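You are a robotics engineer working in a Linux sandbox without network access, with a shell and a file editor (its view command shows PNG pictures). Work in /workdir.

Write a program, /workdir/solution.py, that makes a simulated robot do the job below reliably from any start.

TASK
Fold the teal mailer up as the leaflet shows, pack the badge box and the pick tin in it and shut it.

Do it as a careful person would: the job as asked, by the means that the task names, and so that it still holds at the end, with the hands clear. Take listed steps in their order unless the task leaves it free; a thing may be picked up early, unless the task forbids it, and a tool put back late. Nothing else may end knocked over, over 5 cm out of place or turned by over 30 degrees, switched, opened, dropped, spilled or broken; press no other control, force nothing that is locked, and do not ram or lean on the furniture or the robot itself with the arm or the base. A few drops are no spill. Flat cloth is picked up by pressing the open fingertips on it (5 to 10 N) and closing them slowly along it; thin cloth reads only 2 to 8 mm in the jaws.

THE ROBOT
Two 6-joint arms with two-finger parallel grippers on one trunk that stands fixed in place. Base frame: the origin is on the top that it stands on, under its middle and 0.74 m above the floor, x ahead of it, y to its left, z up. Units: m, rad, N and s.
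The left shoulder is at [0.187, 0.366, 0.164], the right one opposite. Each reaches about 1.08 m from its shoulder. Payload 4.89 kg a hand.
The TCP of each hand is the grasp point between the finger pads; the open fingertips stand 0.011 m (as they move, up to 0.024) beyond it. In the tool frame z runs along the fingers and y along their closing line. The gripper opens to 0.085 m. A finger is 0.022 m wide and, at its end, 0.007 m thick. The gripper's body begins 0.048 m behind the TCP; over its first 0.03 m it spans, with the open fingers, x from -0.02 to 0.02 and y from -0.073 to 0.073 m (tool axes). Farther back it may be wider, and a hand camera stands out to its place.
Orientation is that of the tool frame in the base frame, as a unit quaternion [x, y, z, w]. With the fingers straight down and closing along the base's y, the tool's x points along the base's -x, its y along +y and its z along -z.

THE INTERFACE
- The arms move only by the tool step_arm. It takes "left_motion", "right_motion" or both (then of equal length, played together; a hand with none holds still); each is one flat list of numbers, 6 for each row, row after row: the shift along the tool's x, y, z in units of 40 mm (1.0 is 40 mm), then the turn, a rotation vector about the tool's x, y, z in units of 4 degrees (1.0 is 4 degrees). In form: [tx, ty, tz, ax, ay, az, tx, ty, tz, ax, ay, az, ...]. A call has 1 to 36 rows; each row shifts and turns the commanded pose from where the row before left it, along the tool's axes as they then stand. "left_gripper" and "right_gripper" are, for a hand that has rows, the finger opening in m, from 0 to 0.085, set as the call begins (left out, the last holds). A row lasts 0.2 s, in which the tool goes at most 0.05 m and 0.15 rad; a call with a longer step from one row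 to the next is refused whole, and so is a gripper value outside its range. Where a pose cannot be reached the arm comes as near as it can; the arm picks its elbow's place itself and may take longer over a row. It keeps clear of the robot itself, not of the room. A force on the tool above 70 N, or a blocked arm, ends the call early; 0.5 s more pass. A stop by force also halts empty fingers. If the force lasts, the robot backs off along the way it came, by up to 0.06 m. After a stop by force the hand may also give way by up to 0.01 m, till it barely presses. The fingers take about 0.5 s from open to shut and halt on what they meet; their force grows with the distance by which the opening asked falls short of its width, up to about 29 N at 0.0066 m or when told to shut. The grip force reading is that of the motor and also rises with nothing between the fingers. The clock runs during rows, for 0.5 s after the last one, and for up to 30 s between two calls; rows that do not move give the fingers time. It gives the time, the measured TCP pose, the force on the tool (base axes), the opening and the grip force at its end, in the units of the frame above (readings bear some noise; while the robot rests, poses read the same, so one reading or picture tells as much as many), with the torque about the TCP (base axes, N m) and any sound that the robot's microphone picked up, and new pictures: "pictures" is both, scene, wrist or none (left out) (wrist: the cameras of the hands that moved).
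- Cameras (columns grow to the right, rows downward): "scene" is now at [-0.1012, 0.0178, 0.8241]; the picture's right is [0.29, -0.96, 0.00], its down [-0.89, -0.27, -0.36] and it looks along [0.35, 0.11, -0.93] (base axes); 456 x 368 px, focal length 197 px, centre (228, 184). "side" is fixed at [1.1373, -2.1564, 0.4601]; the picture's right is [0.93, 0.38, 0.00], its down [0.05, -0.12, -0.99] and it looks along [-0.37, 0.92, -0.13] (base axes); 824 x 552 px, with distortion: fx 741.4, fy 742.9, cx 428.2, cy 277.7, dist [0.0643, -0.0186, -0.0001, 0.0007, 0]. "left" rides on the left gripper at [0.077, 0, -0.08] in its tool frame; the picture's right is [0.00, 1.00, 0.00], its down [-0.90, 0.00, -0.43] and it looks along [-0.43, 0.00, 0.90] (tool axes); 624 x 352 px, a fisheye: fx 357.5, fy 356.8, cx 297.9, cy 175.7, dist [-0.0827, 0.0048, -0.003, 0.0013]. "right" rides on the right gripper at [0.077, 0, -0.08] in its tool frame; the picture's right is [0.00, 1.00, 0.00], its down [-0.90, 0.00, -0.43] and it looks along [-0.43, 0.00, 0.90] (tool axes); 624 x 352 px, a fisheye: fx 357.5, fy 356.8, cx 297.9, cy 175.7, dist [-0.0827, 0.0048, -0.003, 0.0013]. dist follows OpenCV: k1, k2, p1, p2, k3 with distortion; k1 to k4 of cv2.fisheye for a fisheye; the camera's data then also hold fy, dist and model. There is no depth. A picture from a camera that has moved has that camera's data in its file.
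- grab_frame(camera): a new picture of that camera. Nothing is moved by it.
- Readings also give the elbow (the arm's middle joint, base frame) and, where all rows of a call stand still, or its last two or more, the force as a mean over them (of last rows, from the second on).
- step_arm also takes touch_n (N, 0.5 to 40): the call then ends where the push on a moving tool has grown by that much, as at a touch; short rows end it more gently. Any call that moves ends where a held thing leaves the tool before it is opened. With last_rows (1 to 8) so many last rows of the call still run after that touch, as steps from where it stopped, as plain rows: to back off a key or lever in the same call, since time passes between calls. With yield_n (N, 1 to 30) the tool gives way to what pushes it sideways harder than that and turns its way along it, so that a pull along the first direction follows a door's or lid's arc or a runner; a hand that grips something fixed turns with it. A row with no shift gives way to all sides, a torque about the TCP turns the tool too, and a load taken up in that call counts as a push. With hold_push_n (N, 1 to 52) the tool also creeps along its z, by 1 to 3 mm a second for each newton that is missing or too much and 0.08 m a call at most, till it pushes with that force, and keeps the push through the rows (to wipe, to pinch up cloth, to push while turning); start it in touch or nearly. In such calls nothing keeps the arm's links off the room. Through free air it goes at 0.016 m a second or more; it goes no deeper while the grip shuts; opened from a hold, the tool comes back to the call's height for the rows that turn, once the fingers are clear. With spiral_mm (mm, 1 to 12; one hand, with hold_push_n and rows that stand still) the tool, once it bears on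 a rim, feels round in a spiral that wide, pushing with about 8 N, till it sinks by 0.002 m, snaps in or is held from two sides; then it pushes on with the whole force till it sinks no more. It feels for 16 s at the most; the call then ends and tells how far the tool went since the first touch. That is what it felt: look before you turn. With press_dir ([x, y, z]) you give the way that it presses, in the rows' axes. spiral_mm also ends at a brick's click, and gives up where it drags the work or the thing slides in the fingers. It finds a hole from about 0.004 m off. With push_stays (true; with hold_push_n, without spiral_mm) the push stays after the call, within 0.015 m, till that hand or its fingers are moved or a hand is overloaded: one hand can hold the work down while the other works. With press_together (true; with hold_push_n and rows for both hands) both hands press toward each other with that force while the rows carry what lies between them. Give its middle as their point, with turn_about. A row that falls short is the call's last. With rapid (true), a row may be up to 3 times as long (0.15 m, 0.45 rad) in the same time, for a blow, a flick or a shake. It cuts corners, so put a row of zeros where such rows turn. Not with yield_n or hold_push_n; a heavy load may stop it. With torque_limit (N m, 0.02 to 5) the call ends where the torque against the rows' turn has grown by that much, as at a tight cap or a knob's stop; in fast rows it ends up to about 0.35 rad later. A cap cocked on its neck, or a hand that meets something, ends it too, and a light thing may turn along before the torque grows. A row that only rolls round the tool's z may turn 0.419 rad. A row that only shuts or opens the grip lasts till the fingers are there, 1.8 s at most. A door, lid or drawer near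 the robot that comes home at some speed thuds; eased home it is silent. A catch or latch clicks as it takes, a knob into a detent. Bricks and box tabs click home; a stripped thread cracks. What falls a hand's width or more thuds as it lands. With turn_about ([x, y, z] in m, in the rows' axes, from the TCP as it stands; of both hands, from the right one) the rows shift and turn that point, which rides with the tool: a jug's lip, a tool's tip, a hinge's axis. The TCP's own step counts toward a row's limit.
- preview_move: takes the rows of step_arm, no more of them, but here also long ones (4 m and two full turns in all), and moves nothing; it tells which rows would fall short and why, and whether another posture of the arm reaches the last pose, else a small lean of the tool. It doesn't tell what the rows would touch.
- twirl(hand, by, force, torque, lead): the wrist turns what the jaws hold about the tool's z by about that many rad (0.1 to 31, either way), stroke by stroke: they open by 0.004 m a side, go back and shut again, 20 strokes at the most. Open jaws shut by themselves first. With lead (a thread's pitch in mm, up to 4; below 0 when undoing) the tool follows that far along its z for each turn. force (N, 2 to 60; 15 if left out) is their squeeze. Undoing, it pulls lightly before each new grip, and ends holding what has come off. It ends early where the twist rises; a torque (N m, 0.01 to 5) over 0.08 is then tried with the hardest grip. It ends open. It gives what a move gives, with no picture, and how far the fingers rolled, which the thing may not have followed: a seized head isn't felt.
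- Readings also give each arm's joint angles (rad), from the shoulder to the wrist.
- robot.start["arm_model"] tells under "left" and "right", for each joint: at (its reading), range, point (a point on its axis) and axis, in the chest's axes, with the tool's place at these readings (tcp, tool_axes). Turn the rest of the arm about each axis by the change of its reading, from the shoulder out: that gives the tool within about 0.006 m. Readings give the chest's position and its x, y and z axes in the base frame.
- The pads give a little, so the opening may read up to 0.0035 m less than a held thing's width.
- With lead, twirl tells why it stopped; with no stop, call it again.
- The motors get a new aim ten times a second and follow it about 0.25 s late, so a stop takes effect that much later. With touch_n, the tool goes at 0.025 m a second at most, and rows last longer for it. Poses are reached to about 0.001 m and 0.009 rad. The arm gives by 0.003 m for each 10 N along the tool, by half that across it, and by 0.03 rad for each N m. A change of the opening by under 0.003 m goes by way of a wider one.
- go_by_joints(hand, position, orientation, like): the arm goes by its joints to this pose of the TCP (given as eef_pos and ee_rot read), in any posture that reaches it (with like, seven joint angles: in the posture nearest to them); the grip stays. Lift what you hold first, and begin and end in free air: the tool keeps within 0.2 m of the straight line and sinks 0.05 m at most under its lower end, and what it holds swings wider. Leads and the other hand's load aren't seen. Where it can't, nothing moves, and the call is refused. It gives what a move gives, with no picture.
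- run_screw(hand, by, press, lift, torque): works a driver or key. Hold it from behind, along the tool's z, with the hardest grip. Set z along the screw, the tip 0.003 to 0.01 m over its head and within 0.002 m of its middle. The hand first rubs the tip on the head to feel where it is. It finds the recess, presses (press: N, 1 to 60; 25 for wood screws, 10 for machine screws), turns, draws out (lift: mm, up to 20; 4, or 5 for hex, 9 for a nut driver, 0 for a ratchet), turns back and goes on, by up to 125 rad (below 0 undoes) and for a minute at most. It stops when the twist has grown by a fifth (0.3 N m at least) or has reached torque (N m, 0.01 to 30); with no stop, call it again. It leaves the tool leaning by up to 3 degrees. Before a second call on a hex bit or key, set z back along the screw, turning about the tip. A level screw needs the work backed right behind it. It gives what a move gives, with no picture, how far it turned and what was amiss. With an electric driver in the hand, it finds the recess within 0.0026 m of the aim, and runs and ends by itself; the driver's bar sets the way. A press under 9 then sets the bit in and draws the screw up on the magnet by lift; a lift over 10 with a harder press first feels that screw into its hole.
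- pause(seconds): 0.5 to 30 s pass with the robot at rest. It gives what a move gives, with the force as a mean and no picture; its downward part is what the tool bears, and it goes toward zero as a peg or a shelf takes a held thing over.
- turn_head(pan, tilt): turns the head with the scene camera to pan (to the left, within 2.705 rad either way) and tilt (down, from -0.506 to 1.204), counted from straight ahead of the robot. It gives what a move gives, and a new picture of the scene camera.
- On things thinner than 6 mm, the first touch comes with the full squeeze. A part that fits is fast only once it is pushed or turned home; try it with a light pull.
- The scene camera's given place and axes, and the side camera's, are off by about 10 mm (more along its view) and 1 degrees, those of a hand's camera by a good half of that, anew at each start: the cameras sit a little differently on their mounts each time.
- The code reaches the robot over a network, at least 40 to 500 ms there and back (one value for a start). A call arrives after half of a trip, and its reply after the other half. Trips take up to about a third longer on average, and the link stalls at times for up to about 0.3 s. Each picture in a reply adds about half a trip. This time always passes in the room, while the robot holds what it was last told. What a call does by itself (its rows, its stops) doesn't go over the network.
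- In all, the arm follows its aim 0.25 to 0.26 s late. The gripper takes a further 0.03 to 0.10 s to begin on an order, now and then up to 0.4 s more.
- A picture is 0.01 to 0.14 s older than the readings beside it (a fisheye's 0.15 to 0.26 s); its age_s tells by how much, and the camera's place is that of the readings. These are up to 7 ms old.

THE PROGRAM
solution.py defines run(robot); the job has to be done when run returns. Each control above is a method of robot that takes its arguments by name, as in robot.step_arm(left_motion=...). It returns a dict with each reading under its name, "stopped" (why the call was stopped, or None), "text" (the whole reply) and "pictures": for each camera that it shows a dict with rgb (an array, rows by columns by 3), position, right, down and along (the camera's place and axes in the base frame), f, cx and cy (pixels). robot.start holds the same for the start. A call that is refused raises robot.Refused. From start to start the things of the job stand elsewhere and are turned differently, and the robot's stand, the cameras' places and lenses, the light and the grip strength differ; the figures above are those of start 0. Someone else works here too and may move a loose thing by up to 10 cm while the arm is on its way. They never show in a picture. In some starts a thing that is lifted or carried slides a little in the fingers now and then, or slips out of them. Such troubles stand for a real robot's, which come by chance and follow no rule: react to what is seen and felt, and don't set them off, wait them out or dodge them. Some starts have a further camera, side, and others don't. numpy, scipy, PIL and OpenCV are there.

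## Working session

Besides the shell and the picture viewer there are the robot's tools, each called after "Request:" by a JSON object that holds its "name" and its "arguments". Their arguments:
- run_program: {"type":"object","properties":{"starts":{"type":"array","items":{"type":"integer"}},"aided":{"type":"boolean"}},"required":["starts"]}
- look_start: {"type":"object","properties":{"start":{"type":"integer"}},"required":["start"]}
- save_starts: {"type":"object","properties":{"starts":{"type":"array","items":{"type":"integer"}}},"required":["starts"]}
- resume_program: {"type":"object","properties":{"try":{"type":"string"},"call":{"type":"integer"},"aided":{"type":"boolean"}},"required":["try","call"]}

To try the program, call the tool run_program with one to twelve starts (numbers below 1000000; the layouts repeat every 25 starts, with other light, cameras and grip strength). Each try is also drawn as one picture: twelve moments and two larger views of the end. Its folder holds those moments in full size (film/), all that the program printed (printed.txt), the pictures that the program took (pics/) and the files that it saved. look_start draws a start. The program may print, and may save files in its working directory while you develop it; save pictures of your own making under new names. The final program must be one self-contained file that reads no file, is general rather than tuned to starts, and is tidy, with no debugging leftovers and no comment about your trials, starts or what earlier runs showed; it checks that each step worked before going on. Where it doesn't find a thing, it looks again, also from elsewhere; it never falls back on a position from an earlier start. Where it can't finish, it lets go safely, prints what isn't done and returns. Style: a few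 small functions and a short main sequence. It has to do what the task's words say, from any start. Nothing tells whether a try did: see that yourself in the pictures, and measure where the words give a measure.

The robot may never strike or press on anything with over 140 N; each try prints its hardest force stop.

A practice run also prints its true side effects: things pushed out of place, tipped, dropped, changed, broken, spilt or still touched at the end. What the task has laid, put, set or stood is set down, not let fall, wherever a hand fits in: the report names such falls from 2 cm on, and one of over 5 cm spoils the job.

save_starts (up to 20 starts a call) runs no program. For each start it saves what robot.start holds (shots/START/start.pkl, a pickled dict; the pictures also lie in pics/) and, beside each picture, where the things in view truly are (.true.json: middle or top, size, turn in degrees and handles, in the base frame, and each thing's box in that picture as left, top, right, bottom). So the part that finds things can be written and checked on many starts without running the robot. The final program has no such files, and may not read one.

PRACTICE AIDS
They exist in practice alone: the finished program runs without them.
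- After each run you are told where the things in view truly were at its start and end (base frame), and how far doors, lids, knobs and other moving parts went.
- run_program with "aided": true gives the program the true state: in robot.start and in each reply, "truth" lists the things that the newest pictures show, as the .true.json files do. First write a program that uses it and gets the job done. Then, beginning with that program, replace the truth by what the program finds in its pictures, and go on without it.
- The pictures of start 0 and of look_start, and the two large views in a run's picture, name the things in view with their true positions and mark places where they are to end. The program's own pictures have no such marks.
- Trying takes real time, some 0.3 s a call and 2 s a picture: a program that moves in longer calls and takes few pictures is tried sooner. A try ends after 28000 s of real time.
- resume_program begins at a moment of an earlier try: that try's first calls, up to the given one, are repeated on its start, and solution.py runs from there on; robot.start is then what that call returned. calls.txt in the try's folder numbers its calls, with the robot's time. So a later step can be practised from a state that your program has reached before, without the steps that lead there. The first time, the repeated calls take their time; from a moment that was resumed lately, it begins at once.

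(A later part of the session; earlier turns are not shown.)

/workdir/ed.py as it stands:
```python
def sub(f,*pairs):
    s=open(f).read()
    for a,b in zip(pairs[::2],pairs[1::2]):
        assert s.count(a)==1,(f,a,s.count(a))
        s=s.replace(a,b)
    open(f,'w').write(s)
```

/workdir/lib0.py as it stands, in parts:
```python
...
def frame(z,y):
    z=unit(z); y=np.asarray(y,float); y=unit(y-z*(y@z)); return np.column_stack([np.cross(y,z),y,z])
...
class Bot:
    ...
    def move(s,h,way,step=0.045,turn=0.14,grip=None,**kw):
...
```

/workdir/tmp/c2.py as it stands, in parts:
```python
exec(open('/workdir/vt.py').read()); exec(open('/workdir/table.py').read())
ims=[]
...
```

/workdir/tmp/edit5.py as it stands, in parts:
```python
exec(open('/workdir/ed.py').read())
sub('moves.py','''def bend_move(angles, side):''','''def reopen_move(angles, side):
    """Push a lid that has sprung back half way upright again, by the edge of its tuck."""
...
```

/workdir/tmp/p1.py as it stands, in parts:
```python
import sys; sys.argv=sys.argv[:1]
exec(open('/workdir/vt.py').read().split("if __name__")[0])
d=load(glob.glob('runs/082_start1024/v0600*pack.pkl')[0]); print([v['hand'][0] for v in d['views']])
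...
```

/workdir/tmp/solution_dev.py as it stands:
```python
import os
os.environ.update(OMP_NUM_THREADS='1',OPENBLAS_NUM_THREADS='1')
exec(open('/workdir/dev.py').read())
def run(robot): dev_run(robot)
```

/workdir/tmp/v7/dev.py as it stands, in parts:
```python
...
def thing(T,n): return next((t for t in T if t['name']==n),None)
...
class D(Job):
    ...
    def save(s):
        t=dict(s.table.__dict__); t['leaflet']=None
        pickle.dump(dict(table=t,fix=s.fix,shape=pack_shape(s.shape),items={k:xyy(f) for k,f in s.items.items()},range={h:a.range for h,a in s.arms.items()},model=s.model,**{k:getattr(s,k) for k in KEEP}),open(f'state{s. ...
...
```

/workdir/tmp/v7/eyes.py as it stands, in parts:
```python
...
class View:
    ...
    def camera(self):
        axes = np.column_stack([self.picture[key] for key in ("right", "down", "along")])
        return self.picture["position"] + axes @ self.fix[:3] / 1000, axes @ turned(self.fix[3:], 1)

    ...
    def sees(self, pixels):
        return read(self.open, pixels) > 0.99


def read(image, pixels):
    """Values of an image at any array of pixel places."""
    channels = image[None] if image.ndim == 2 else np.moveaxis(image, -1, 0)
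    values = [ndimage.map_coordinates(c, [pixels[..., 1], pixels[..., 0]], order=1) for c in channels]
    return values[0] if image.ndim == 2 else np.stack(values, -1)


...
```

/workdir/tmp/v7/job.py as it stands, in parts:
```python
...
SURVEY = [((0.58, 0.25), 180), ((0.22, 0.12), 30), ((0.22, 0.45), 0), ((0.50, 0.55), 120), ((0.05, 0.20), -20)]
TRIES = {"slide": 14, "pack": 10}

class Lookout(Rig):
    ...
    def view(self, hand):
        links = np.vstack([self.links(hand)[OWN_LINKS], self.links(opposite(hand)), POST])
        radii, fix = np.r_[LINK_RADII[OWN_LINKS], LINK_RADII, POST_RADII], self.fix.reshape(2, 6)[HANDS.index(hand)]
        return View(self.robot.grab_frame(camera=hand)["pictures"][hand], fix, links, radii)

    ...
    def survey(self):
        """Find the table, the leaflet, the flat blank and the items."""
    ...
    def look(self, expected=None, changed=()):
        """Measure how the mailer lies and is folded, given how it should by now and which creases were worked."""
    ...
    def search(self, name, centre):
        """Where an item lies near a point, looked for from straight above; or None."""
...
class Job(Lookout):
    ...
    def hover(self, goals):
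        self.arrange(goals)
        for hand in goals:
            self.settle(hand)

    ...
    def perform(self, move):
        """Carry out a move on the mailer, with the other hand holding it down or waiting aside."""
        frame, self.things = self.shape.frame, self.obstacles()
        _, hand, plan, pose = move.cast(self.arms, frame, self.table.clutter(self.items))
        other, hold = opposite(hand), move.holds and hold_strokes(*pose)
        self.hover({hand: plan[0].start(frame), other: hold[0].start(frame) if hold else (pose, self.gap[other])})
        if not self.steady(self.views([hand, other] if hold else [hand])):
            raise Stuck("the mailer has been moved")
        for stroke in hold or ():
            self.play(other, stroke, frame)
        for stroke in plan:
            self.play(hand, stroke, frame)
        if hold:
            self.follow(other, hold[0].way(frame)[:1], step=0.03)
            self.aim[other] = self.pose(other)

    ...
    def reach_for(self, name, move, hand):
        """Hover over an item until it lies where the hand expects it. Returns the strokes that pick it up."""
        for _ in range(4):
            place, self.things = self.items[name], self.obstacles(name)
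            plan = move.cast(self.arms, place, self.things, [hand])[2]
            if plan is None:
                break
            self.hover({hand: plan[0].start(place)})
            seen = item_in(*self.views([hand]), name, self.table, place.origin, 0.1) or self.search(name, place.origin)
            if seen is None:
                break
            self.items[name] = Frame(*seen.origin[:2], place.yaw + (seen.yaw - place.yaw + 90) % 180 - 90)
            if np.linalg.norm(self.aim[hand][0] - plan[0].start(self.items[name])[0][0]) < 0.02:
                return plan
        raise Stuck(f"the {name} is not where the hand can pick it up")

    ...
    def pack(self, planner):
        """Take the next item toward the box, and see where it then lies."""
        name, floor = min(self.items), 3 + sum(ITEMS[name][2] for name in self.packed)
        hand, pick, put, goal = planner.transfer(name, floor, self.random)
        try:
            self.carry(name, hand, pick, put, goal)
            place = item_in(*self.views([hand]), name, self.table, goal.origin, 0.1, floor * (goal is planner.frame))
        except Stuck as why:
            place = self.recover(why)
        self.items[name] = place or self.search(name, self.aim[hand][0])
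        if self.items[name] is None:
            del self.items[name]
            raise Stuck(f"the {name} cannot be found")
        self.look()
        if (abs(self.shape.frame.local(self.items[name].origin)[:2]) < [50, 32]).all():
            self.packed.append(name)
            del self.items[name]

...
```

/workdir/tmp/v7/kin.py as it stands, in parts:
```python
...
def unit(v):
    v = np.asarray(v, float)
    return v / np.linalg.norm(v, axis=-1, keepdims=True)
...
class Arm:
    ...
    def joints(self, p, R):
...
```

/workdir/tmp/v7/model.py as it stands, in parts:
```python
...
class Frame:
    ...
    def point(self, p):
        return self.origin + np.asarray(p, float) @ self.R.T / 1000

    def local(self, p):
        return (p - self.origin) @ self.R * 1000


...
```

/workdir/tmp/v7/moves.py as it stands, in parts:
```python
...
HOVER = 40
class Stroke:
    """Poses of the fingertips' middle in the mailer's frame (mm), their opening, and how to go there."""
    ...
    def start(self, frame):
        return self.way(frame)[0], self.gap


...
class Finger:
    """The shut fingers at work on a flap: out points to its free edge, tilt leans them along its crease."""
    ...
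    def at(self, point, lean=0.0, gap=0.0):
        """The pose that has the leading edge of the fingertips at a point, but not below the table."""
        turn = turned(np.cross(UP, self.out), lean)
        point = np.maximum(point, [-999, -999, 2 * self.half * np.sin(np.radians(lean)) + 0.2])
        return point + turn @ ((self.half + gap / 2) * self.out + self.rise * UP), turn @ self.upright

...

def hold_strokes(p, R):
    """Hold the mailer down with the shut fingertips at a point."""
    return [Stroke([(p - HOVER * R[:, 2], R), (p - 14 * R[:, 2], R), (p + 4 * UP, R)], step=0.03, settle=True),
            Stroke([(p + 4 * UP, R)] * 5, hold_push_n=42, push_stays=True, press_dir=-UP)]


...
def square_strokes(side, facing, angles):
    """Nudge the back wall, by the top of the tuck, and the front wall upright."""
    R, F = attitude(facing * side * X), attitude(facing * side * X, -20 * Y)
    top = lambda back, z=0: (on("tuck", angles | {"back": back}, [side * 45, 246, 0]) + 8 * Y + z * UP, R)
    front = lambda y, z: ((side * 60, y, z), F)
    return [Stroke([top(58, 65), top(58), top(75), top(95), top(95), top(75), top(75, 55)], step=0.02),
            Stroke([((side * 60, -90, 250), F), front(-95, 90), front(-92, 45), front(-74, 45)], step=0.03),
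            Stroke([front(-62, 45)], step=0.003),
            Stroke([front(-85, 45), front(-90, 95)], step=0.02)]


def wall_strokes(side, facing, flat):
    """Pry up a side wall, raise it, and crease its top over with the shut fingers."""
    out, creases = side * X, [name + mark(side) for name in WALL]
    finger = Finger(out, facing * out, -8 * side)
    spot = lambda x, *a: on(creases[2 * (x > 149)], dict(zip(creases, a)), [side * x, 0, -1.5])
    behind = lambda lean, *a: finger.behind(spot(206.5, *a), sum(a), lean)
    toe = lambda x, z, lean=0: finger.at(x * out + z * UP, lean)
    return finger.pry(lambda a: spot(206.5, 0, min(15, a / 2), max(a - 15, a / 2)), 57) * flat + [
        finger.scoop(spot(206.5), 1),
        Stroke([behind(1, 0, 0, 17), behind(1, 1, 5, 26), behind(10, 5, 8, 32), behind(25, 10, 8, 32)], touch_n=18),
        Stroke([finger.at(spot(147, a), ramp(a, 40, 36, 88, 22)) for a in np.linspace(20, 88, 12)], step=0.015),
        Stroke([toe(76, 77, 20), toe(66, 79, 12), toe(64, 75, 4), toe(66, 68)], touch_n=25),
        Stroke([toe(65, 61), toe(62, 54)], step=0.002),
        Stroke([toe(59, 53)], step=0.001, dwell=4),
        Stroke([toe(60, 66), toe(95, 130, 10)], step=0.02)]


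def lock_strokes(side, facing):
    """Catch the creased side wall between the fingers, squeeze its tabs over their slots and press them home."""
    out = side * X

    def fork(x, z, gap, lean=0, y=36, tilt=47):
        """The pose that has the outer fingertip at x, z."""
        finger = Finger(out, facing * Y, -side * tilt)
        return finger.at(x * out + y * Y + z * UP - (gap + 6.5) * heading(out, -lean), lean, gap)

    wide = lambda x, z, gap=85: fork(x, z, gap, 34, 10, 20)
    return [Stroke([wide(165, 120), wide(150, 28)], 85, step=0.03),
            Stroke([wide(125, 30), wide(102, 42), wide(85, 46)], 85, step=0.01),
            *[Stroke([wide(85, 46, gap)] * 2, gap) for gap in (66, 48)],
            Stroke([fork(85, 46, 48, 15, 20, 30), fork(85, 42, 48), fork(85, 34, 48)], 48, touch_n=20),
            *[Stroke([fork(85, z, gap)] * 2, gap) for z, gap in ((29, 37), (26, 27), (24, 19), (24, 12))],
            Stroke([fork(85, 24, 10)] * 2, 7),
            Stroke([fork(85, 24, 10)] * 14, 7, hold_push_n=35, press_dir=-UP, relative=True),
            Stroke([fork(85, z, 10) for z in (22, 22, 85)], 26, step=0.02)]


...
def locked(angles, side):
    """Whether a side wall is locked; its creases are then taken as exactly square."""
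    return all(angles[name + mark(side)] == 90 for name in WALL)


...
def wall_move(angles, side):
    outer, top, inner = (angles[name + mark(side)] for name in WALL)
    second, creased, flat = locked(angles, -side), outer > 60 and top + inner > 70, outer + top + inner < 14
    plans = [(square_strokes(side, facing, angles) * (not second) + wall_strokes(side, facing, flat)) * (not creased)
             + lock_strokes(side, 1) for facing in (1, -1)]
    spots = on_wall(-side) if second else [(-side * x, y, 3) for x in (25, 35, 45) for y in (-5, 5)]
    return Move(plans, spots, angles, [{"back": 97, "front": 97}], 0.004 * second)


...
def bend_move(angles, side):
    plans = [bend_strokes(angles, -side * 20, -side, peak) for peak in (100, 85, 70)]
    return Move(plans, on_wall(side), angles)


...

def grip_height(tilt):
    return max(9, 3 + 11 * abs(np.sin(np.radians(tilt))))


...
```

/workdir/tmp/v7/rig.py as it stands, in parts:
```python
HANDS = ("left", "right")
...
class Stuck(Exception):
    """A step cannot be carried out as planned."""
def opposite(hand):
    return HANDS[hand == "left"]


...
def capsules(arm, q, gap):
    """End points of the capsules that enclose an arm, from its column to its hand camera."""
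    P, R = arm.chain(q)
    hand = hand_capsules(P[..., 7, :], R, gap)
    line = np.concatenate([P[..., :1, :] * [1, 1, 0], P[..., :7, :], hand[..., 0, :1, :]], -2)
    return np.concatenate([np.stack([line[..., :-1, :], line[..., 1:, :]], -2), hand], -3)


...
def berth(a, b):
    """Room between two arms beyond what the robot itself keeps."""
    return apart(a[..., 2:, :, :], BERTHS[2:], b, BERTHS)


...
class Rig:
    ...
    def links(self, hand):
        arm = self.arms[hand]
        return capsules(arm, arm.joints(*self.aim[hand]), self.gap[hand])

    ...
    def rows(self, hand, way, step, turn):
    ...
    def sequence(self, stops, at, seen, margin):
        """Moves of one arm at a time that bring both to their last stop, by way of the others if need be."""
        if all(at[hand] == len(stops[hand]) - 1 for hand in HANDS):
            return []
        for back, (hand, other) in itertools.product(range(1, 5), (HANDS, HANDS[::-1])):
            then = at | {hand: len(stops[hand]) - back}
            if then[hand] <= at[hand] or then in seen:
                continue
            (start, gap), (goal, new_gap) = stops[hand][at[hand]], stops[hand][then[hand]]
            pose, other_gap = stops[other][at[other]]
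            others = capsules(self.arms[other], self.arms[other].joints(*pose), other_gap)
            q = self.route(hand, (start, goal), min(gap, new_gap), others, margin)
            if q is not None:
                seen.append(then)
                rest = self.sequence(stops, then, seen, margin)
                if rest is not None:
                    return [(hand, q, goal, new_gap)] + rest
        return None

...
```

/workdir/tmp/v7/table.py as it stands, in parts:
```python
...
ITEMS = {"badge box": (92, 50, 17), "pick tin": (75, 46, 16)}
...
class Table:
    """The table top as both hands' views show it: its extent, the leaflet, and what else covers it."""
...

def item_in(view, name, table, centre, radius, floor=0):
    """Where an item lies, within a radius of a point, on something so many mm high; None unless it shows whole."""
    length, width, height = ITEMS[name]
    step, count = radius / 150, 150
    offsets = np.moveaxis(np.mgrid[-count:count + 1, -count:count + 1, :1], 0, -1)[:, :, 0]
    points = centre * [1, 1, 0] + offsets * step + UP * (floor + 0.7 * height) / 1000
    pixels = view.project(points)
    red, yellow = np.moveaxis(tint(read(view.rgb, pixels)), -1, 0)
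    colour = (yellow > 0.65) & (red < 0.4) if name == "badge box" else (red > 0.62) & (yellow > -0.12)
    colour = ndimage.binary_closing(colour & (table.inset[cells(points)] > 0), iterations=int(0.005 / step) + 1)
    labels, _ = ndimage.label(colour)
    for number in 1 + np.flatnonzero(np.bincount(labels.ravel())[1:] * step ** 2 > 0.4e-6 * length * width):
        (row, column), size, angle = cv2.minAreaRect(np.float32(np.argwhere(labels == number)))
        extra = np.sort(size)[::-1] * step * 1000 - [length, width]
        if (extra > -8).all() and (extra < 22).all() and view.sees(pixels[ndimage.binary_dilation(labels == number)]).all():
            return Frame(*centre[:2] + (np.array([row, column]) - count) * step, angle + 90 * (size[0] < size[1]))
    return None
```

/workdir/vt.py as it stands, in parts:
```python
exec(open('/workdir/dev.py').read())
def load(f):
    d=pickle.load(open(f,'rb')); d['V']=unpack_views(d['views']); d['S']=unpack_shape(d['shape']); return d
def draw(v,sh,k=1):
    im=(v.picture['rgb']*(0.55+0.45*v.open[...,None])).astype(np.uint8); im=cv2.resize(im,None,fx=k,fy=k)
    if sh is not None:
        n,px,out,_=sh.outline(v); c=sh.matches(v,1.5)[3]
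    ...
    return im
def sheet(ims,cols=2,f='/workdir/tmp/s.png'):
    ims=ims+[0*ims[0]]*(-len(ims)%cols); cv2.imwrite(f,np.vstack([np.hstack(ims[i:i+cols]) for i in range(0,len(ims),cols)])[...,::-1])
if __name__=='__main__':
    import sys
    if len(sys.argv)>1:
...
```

```bash
cd /workdir; cp tmp/solution_dev.py solution.py; export OMP_NUM_THREADS=1 OPENBLAS_NUM_THREADS=1; cat > tmp/i1.py <<'E'
import sys; sys.argv=sys.argv[:1]
exec(open('/workdir/vt.py').read().split("if __name__")[0])
src=open('table.py').read(); src=src[src.index('def item_in'):]
src=src.replace("if (extra > -8).all() and (extra < 22).all() and view.sees(pixels[ndimage.binary_dilation(labels == number)]).all():","LAST[:]=extra,view.sees(pixels[ndimage.binary_dilation(labels == number)]).mean()\n        if (extra > -8).all() and (extra < 22).all():")
LAST=[]; exec(src); rows=[]
for run in sorted(glob.glob('runs/082_*')):
    st=pickle.load(open(sorted(glob.glob(run+'/state*'))[0],'rb')); t=Table.__new__(Table); t.__dict__.update(st['table'])
    T0=pickle.load(open(glob.glob(run+'/*survey.pkl')[0],'rb'))['truth']
    for f in sorted(glob.glob(run+'/*pack.pkl'))[:3]+sorted(glob.glob(run+'/*look.pkl'))[:8]:
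        d=load(f)
        for name in ITEMS:
            tr=thing(T0,name); end=thing(d['truth'][::-1],name)
            if not tr or not end or np.linalg.norm(np.subtract(end['centre'],tr['centre']))>0.002: continue
            for k,v in enumerate(d['V'][:8]):
                p=item_in(v,name,t,np.array(tr['centre'])+[.004,-.003,0],0.1 if 'pack' in f else 0.18)
                if p: rows.append((np.linalg.norm(v.picture['position']-tr['centre']),LAST[1],*LAST[0],1000*np.linalg.norm(p.origin[:2]-tr['centre'][:2]),abs((p.yaw-tr['yaw']+90)%180-90)))
R=np.array(rows); np.save('tmp/i1.npy',R)
for nm,k in(('near whole',(R[:,0]<.3)&(R[:,1]==1)),('near part',(R[:,0]<.3)&(R[:,1]<1)),('far whole',(R[:,0]>=.3)&(R[:,1]==1)),('far part>.6',(R[:,0]>=.3)&(R[:,1]<1)&(R[:,1]>.6)),('far part<.6',(R[:,0]>=.3)&(R[:,1]<=.6))):
    if k.any(): print(nm,k.sum()); print(np.percentile(R[k],[0,10,50,90,100],axis=0).round(1))
E
python tmp/i1.py
```

```text
near part 25
[[0.2 0.8 0.8 0.6 0.1 0. ]
 [0.2 0.8 0.9 0.6 0.3 0. ]
 [0.2 0.9 3.8 2.1 1.8 0.4]
 [0.2 1.  5.9 6.7 3.4 0.7]
 [0.2 1.  6.  7.  3.5 0.8]]
far whole 112
[[ 0.4  1.  -1.1 -4.8  0.3  0. ]
 [ 0.4  1.   0.1  0.1  0.6  0. ]
 [ 0.6  1.   6.5  5.1  1.6  0.3]
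 [ 0.7  1.  16.2 14.2  6.3  1. ]
 [ 1.   1.  19.7 20.8 17.5  2.4]]
far part>.6 96
[[ 0.4  0.6 -3.2 -7.8  0.1  0. ]
 [ 0.4  0.7  0.6  2.   0.7  0. ]
 [ 0.6  0.8  8.1  7.1  1.7  0.4]
 [ 0.7  1.  17.7 17.3  5.7  1.2]
 [ 0.8  1.  21.8 21.7 18.8 17.9]]
far part<.6 34
[[ 0.5  0.  -7.9 -6.7  0.6  0. ]
 [ 0.6  0.1  4.9  1.2  0.8  0.2]
 [ 0.7  0.3 15.   9.7  2.1  1. ]
 [ 0.8  0.5 20.8 19.7  7.8  2.8]
 [ 0.8  0.6 21.9 20.7 27.4 44.1]]
```

```bash
cd /workdir; export OMP_NUM_THREADS=1 OPENBLAS_NUM_THREADS=1; cat ed.py; cat > tmp/ed1.py <<'E'
import sys; sys.path.insert(0,'/workdir')
from ed import sub
sub('table.py','''        if (extra > -8).all() and (extra < 22).all() and view.sees(pixels[ndimage.binary_dilation(labels == number)]).all():
''','''        if (extra > -8).all() and (extra < 22).all() and view.sees(pixels[labels == number]).mean() > 0.7:
''')
sub('rig.py','''        for back, (hand, other) in itertools.product(range(1, 5), (HANDS, HANDS[::-1])):
            then = at | {hand: len(stops[hand]) - back}
            if then[hand] <= at[hand] or then in seen:
                continue
            (start, gap), (goal, new_gap) = stops[hand][at[hand]], stops[hand][then[hand]]
            pose, other_gap = stops[other][at[other]]
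            others = capsules(self.arms[other], self.arms[other].joints(*pose), other_gap)
''','''        links = lambda hand, i: capsules(self.arms[hand], self.arms[hand].joints(*stops[hand][i][0]), stops[hand][i][1])
        for back, (hand, other) in itertools.product(range(1, 5), (HANDS, HANDS[::-1])):
            then, others = at | {hand: len(stops[hand]) - back}, links(other, at[other])
            if then[hand] <= at[hand] or then in seen:
                continue
            if berth(links(hand, then[hand]), others) < min(margin, berth(links(hand, -1), links(other, -1))):
                continue
            (start, gap), (goal, new_gap) = stops[hand][at[hand]], stops[hand][then[hand]]
''')
sub('moves.py','''def hold_strokes(p, R):
    """Hold the mailer down with the shut fingertips at a point."""
    return [Stroke([(p - HOVER * R[:, 2], R), (p - 14 * R[:, 2], R), (p + 4 * UP, R)], step=0.03, settle=True),
            Stroke([(p + 4 * UP, R)] * 5, hold_push_n=42, push_stays=True, press_dir=-UP)]
''','''def hold_strokes(p, R, column):
    """Hold the mailer down with the shut fingertips at a point.

    A loaded arm gives away from its column, which would tip a box; the push leans against that.
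    """
    push = unit(0.22 * unit((column - p) * [1, 1, 0]) - 0.07 * np.sign(p[0]) * X - UP)
    above = p + 4 * push / push[2]
    return [Stroke([(p - HOVER * R[:, 2], R), (p - 14 * R[:, 2], R), (above, R)], step=0.03, settle=True),
            Stroke([(above, R)] * 5, hold_push_n=42, push_stays=True, press_dir=push)]
''','''top(75), top(95), top(95), top(75)''','''top(75), top(99), top(99), top(75)''',
'''Stroke([front(-62, 45)], step=0.003)''','''Stroke([front(-61, 45)], step=0.003)''',
'''        Stroke([toe(65, 61), toe(62, 54)], step=0.002),
        Stroke([toe(59, 53)], step=0.001, dwell=4),''','''        Stroke([toe(65, 61), toe(62, 55.2)], step=0.002),
        Stroke([toe(59, 54.2)], step=0.001, dwell=4),''',
'''    second, creased, flat = locked(angles, -side), outer > 60 and top + inner > 70, outer + top + inner < 14
    plans = [(square_strokes(side, facing, angles) * (not second) + wall_strokes(side, facing, flat)) * (not creased)
             + lock_strokes(side, 1) for facing in (1, -1)]
''','''    second, creased, flat = locked(angles, -side), outer > 35 and top + inner > 70, outer + top + inner < 14
    squaring = lambda facing: square_strokes(side, facing, angles) * (not second)
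    plans = [(squaring(facing) + wall_strokes(side, facing, flat)) * (not creased) + squaring(facing) + lock_strokes(side)
             for facing in (1, -1)]
''','''def lock_strokes(side, facing):''','''def lock_strokes(side):''','''Finger(out, facing * Y, -side * tilt)''','''Finger(out, Y, -side * tilt)''',
'for peak in (100, 85, 70)]','for peak in (100, 90)]',
'''def grip_height(tilt):
    return max(9, 3 + 11 * abs(np.sin(np.radians(tilt))))
''','''def grip_height(tilt):
    return 4 + 11 * abs(np.sin(np.radians(tilt)))
''')
sub('job.py','''        other, hold = opposite(hand), move.holds and hold_strokes(*pose)
''','''        other = opposite(hand)
        hold = move.holds and hold_strokes(*pose, frame.local(self.arms[other].base))
''','''            if np.linalg.norm(self.aim[hand][0] - plan[0].start(self.items[name])[0][0]) < 0.02:
                return plan
''','''            if np.linalg.norm(seen.origin - place.origin) < 0.02:
                if np.linalg.norm(self.aim[hand][0] - plan[0].start(place)[0][0]) > 0.005:
                    self.hover({hand: plan[0].start(self.items[name])})
                return plan
''','''        self.items[name] = place or self.search(name, self.aim[hand][0])
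        if self.items[name] is None:
            del self.items[name]
            raise Stuck(f"the {name} cannot be found")
        self.look()
''','''        place = place or self.search(name, self.aim[hand][0]) or self.search(name, self.items[name].origin)
        if place is None:
            raise Stuck(f"the {name} cannot be found")
        self.items[name] = place
        self.look()
''','TRIES = {"slide": 14, "pack": 10}','TRIES = {"slide": 14, "pack": 8}')
E
python tmp/ed1.py; cat tmp/e5.py
```

```text
def sub(f,*pairs):
    s=open(f).read()
    for a,b in zip(pairs[::2],pairs[1::2]):
        assert s.count(a)==1,(f,a,s.count(a))
        s=s.replace(a,b)
    open(f,'w').write(s)
exec(open('/workdir/dev.py').read())
for f in ('v0578_45look','v0583_46look','v0588_47look'):
    d=pickle.load(open(f'/workdir/runs/076_start4/{f}.pkl','rb')); V=unpack_views(d['views']); G=[unpack_shape(g) for g in d['guesses']]
    G=[Shape(g.frame,g.angles|square(1)|square(-1)) for g in G]
    r=max((g.fitted(V,['lid','tuck']) for g in G),key=lambda s:s.score(V))
    print(f,ang(r.angles),errs(r,d['truth']),'%.0f%%'%(100*r.agreement(V).mean()),r.evidence(V,'lid'))
    print('   ',[(a,round(Shape(r.frame,r.angles|{'lid':a}).score(V))) for a in range(60,97,4)])
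```

```bash
cd /workdir && wc -l *.py && cat job.py
```

```text
   122 dev.py
     6 ed.py
   196 eyes.py
   303 job.py
    53 kin.py
    32 lab.py
    22 layouts.py
   109 lib0.py
    71 mock.py
    79 model.py
   481 moves.py
   152 plan.py
    38 rect.py
   281 rig.py
     9 rp.py
    16 sheet.py
     4 solution.py
   117 table.py
    14 tops.py
    16 vt.py
  2121 total
OWN_LINKS = [i for i in range(len(LINK_RADII)) if i not in (7, 8, 12)]
SURVEY = [((0.58, 0.25), 180), ((0.22, 0.12), 30), ((0.22, 0.45), 0), ((0.50, 0.55), 120), ((0.05, 0.20), -20)]
TRIES = {"slide": 14, "pack": 8}


class Lookout(Rig):
    """The robot, and what its hand cameras have shown of the mailer and of the things around it."""

    def __init__(self, robot):
        super().__init__(robot)
        self.fix, self.table, self.shape, self.items = np.zeros(12), None, None, {}

    def obstacles(self, but=None):
        """Points on the mailer and on everything else, but for one item."""
        clutter = self.table.clutter({name: frame for name, frame in self.items.items() if name != but})
        return np.vstack([clutter, self.shape.frame.point(surface(self.shape.angles))])

    def view(self, hand):
        links = np.vstack([self.links(hand)[OWN_LINKS], self.links(opposite(hand)), POST])
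        radii, fix = np.r_[LINK_RADII[OWN_LINKS], LINK_RADII, POST_RADII], self.fix.reshape(2, 6)[HANDS.index(hand)]
        return View(self.robot.grab_frame(camera=hand)["pictures"][hand], fix, links, radii)

    def views(self, hands=HANDS):
        self.pause(0.5)
        return [self.view(hand) for hand in hands]

    def vantage(self, hand, others, target, azimuth, lean, distance):
        """The clear viewpoint nearest to a wanted one: how far off it is, its pose, and the arm's links there."""
        arm, offs = self.arms[hand], np.array(list(itertools.product(range(-180, 180, 15), (0, -15, 15, -30), (0, 0.09))))
        poses = [viewpoint(target, azimuth + a, lean + b, distance + c) for a, b, c in offs]
        q = np.nan_to_num(arm.joints(*map(np.array, zip(*poses))))
        cost = abs(offs) @ [1, 1.2, 200] + 25 * q[:, 0] + 5e3 * np.maximum(0.028 - self.room(hand, q, OPEN, others), 0)
        return cost.min(), poses[cost.argmin()], capsules(arm, q[cost.argmin()], OPEN)

    def watch(self, *wishes):
        """Pictures by both hands, from as near to two wanted viewpoints as they can get."""
        def choice(first, second, one, two):
            cost, pose, links = self.vantage(first, self.drawn_up(second), *one)
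            more, other, _ = self.vantage(second, links, *two)
            return cost + more, {first: (pose, OPEN), second: (other, OPEN)}

        choices = [choice(*hands, *order) for hands in (HANDS, HANDS[::-1]) for order in (wishes, wishes[::-1])]
        for _, goals in sorted(choices, key=lambda choice: choice[0]):
            with suppress(Stuck):
                self.arrange(goals)
                break
        return self.views()

    def watch_from(self, azimuths, target, lean, distance):
        self.things = self.obstacles()
        return self.watch(*((target, azimuth, lean, distance) for azimuth in azimuths))

    def glance(self, hand):
        """Pictures all round a raised wrist, taken without swinging the shoulder into what is not yet seen."""
        arm, views = self.arms[hand], []
        q = arm.joints(*self.aim[hand])
        for wrist, roll in ((65, np.degrees(q[5])), (50, np.copysign(145, q[5])), (50, -np.copysign(145, q[5]))):
            goal = np.r_[q[0], np.radians([0, 65, wrist, 90, roll])]
            if self.travel(hand, np.linspace(q, goal, 120), posed(arm, goal), OPEN):
                raise Stuck(f"the {hand} arm cannot be raised")
            q, views = goal, views + self.views([hand])
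        return views

    def survey(self):
        """Find the table, the leaflet, the flat blank and the items."""
        seen = {hand: self.glance(hand) for hand in HANDS}
        tall, above = Table(*seen.values()).tall, GRID[::5, ::5].reshape(-1, 3) + 0.27 * UP
        away = np.all([np.hypot(*(above - arm.base).T[:2]) > 0.34 for arm in self.arms.values()], 0)
        self.things = np.vstack([tall, above[away]])
        self.fence(tall)
        for number, ((x, y), azimuth) in enumerate(SURVEY):
            views = self.watch(*((np.array([x, side * y, 0]), side * azimuth, -3, 0.62) for side in (1, -1)))
            seen = {hand: seen[hand] + [view] for hand, view in zip(HANDS, views)}
            if number and self.take_stock(seen):
                return
        raise Stuck("the mailer and the two items were not all found")

    def take_stock(self, seen):
        self.table, views = Table(*seen.values()), sum(seen.values(), [])
        guess = Frame(*self.table.tealest[:2], 0), dict.fromkeys(CREASES, 0)
        self.shape = Shape(*guess).sought(views, np.arange(-0.12, 0.121, 0.015), np.arange(0, 360, 8)).refined(views)
        for name in ITEMS:
            places = (item_in(view, name, self.table, np.array([0.3, 0, 0]), 0.8) for view in views[::-1])
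            place = next(filter(None, places), None)
            self.items |= {name: place} if place else {}
        self.table.forget(self.items.values())
        self.fence(self.table.tall)
        return len(self.items) == len(ITEMS) and sum(self.shape.matches(view, 8)[3].sum() for view in views) > 300

    def calibrate(self):
        """Learn how the cameras sit on the hands, from the flat blank seen from all sides."""
        for _ in range(3):
            views = []
            for azimuth, lean, distance in ((45, -10, 0.45), (135, 15, 0.33), (90, -10, 0.33), (0, 15, 0.45)):
                target = self.shape.frame.point((0, 50, 0)) + 0.08 * heading(X, azimuth + np.copysign(75, lean), Y)
                views += self.watch_from((azimuth, azimuth + 180), target, lean, distance)
            self.shape = self.shape.sought(views[-2:], np.arange(-0.12, 0.121, 0.012), np.arange(-40, 41, 5))
            self.shape = self.shape.refined(views).refined(views, fix=self.fix)
            if all(self.shape.shows_in([view], 0.8) for view in views):
                return
        raise Stuck("the blank could not be measured")

    def look(self, expected=None, changed=()):
        """Measure how the mailer lies and is folded, given how it should by now and which creases were worked."""
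        guesses, views, seen = [self.shape] + [expected] * bool(expected), [], False
        self.shape = guesses[-1]
        for lean, turn, distance in ((26, 0, 0.45), (12, 50, 0.48), (26, -50, 0.42)):
            frame, angles = self.shape.frame, self.shape.angles
            target = frame.point((surface(angles).mean(0) + surface(angles, changed or PANELS).mean(0)) / 2)
            views = views * seen + self.watch_from(frame.yaw + turn - np.array([133, 47]), target, lean, distance)
            seen = self.measure(views, guesses, changed)
            if seen and all(self.shape.evidence(views, name) > 4 for name in changed[:1] if name != "back"):
                break
        if not seen:
            raise Stuck("the mailer could not be measured")
        self.items |= {name: place for name, last in self.items.items() for view in views
                       if (place := item_in(view, name, self.table, last.origin, 0.18))}

    def measure(self, views, guesses, changed):
        for moved in (False, True):
            if moved:
                guesses = [guess.sought(views, np.arange(-0.132, 0.133, 0.012), np.arange(-40, 41, 5)) for guess in guesses]
            shape = max((guess.fitted(views, changed) for guess in guesses), key=lambda shape: shape.score(views))
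            if shape.shows_in(views, 0.7):
                self.shape = shape
                return True
        return False

    def search(self, name, centre):
        """Where an item lies near a point, looked for from straight above; or None."""
        for azimuth, distance, radius in ((90, 0.42, 0.2), (0, 0.55, 0.35), (45, 0.65, 0.7)):
            for view in self.watch_from((azimuth, azimuth + 180), centre * [1, 1, 0], -15, distance):
                place = item_in(view, name, self.table, centre, radius)
                if place:
                    return place
        return None


class Job(Lookout):
    """Folds, packs and shuts the mailer, step by step from what the cameras show."""

    def __init__(self, robot):
        super().__init__(robot)
        self.done, self.packed, self.tabs, self.setbacks = [], [], {1: 0, -1: 0}, 0

    def play(self, hand, stroke, frame):
        how, way = dict(stroke.how), stroke.way(frame)
        settle, feel, dwell, carry, relative = (how.pop(key, False) for key in ("settle", "feel", "dwell", "carry", "relative"))
        if relative:
            self.aim[hand] = way[0]
        if "press_dir" in how:
            how["press_dir"] = (how["press_dir"] @ stroke.poses[0][1]).tolist()
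        for _ in range(4):
            why = self.follow(hand, way, stroke.gap, **how)
            if carry or "held thing" not in (why or ""):
                break
            way = way[np.argmin([np.linalg.norm(p - self.aim[hand][0]) for p, _ in way]):]
        if feel is not None and feel != bool(why):
            raise Stuck(f"the {hand} hand stopped: {why}" if why else f"the {hand} hand felt nothing")
        if relative and np.linalg.norm(self.pose(hand)[0] - way[-1][0]) > 0.015:
            raise Stuck(f"the {hand} hand slid off the card")
        if settle:
            self.settle(hand)
        if dwell:
            self.pause(dwell)

    def hover(self, goals):
        self.arrange(goals)
        for hand in goals:
            self.settle(hand)

    def steady(self, views):
        return self.shape.stays_in(views)

    def perform(self, move):
        """Carry out a move on the mailer, with the other hand holding it down or waiting aside."""
        frame, self.things = self.shape.frame, self.obstacles()
        _, hand, plan, pose = move.cast(self.arms, frame, self.table.clutter(self.items))
        other = opposite(hand)
        hold = move.holds and hold_strokes(*pose, frame.local(self.arms[other].base))
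        self.hover({hand: plan[0].start(frame), other: hold[0].start(frame) if hold else (pose, self.gap[other])})
        if not self.steady(self.views([hand, other] if hold else [hand])):
            raise Stuck("the mailer has been moved")
        for stroke in hold or ():
            self.play(other, stroke, frame)
        for stroke in plan:
            self.play(hand, stroke, frame)
        if hold:
            self.follow(other, hold[0].way(frame)[:1], step=0.03)
            self.aim[other] = self.pose(other)

    def recover(self, why):
        """Set down what is carried, let go and lift both hands clear."""
        print("Breaking off:", why)
        if self.laden and self.holds(self.laden):
            p, R = self.aim[self.laden]
            self.follow(self.laden, [(p * [1, 1, 0] + 0.018 * UP, R)], touch_n=5)
        self.laden = None
        for hand in sorted(HANDS, key=lambda hand: np.linalg.norm(self.force(hand)) > 30):
            self.aim[hand] = p, R = self.pose(hand)
            if self.last[hand + "_finger_gap"] > self.gap[hand] + 0.0012:
                self.wait(hand, 3, min(self.last[hand + "_finger_gap"] + 0.016, OPEN))
            if p[2] < 0.3:
                self.follow(hand, [(p + UP * np.clip(0.16 - p[2], 0.03, 0.09), R)], step=0.015)

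    def reach_for(self, name, move, hand):
        """Hover over an item until it lies where the hand expects it. Returns the strokes that pick it up."""
        for _ in range(4):
            place, self.things = self.items[name], self.obstacles(name)
            plan = move.cast(self.arms, place, self.things, [hand])[2]
            if plan is None:
                break
            self.hover({hand: plan[0].start(place)})
            seen = item_in(*self.views([hand]), name, self.table, place.origin, 0.1) or self.search(name, place.origin)
            if seen is None:
                break
            self.items[name] = Frame(*seen.origin[:2], place.yaw + (seen.yaw - place.yaw + 90) % 180 - 90)
            if np.linalg.norm(seen.origin - place.origin) < 0.02:
                if np.linalg.norm(self.aim[hand][0] - plan[0].start(place)[0][0]) > 0.005:
                    self.hover({hand: plan[0].start(self.items[name])})
                return plan
        raise Stuck(f"the {name} is not where the hand can pick it up")

    def holds(self, hand):
        return 0.002 < self.last[hand + "_finger_gap"] - self.gap[hand] < 0.013

    def carry(self, name, hand, pick, put, goal):
        """Pick an item up and set it down at a goal."""
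        for stroke in self.reach_for(name, pick, hand):
            self.laden = hand if "carry" in stroke.how else None
            self.play(hand, stroke, self.items[name])
        plan = put.cast(self.arms, goal, self.table.tall, [hand])[2]
        if self.holds(hand):
            self.hover({hand: plan[0].start(goal)})
        if not self.holds(hand):
            raise Stuck(f"the {name} has slipped out of the fingers")
        for stroke in plan:
            self.play(hand, stroke, goal)
        self.laden = None

    def pack(self, planner):
        """Take the next item toward the box, and see where it then lies."""
        name, floor = min(self.items), 3 + sum(ITEMS[name][2] for name in self.packed)
        hand, pick, put, goal = planner.transfer(name, floor, self.random)
        try:
            self.carry(name, hand, pick, put, goal)
            place = item_in(*self.views([hand]), name, self.table, goal.origin, 0.1, floor * (goal is planner.frame))
        except Stuck as why:
            place = self.recover(why)
        place = place or self.search(name, self.aim[hand][0]) or self.search(name, self.items[name].origin)
        if place is None:
            raise Stuck(f"the {name} cannot be found")
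        self.items[name] = place
        self.look()
        if (abs(self.shape.frame.local(self.items[name].origin)[:2]) < [50, 32]).all():
            self.packed.append(name)
            del self.items[name]

    def work(self, move, goal, gives):
        """Carry out a move that should take the mailer to a goal or fold it, and see what came of it."""
        clicks = self.clicks
        try:
            self.perform(move)
            self.setbacks = 0
        except Stuck as why:
            self.recover(why)
            self.setbacks += 1
        for side in (1, -1):
            if "top" + mark(side) in gives:
                looked_square = sum(self.shape.angles[name + mark(side)] for name in WALL) > 255
                self.tabs[side] += self.clicks - clicks + (looked_square and not self.setbacks)
                if self.tabs[side] < 2:
                    gives = {name + mark(side): angle for name, angle in zip(WALL, (86, 41, 66))}
        angles = self.shape.angles | gives
        self.look(Shape(goal, angles), [name for name in gives if name in loose(angles) and gives[name] > 15])

    def advance(self):
        """Do the next step, or slide the mailer to where it can be done. Returns which it was."""
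        frame = self.shape.frame
        planner = Planner(self.arms, self.table, self.items, frame, self.shape.angles)
        steps = planner.prospects(frame, 0.0015)
        if not steps or self.setbacks % 3 == 2 or list(steps) == ["tuck"] and not self.done:
            self.work(*planner.relocation(self.random), {})
            return "slide"
        step = next(iter(steps))
        if step == "pack":
            self.pack(planner)
        else:
            self.work(steps[step][0], frame, RECIPES[step][1])
        return step

    def run(self):
        try:
            self.survey()
            self.calibrate()
            while pending(self.shape.angles, self.items):
                if self.done and self.done.count(self.done[-1]) >= TRIES.get(self.done[-1], 6):
                    raise Stuck(f"the step '{self.done[-1]}' does not succeed")
                self.done.append(self.advance())
            print("The mailer is folded, packed and shut.")
        except (Stuck, self.robot.Refused) as why:
            self.recover(why)
            print("Not done:", ", ".join(pending(self.shape.angles, self.items)) if self.shape else "all", "and what follows.")
```

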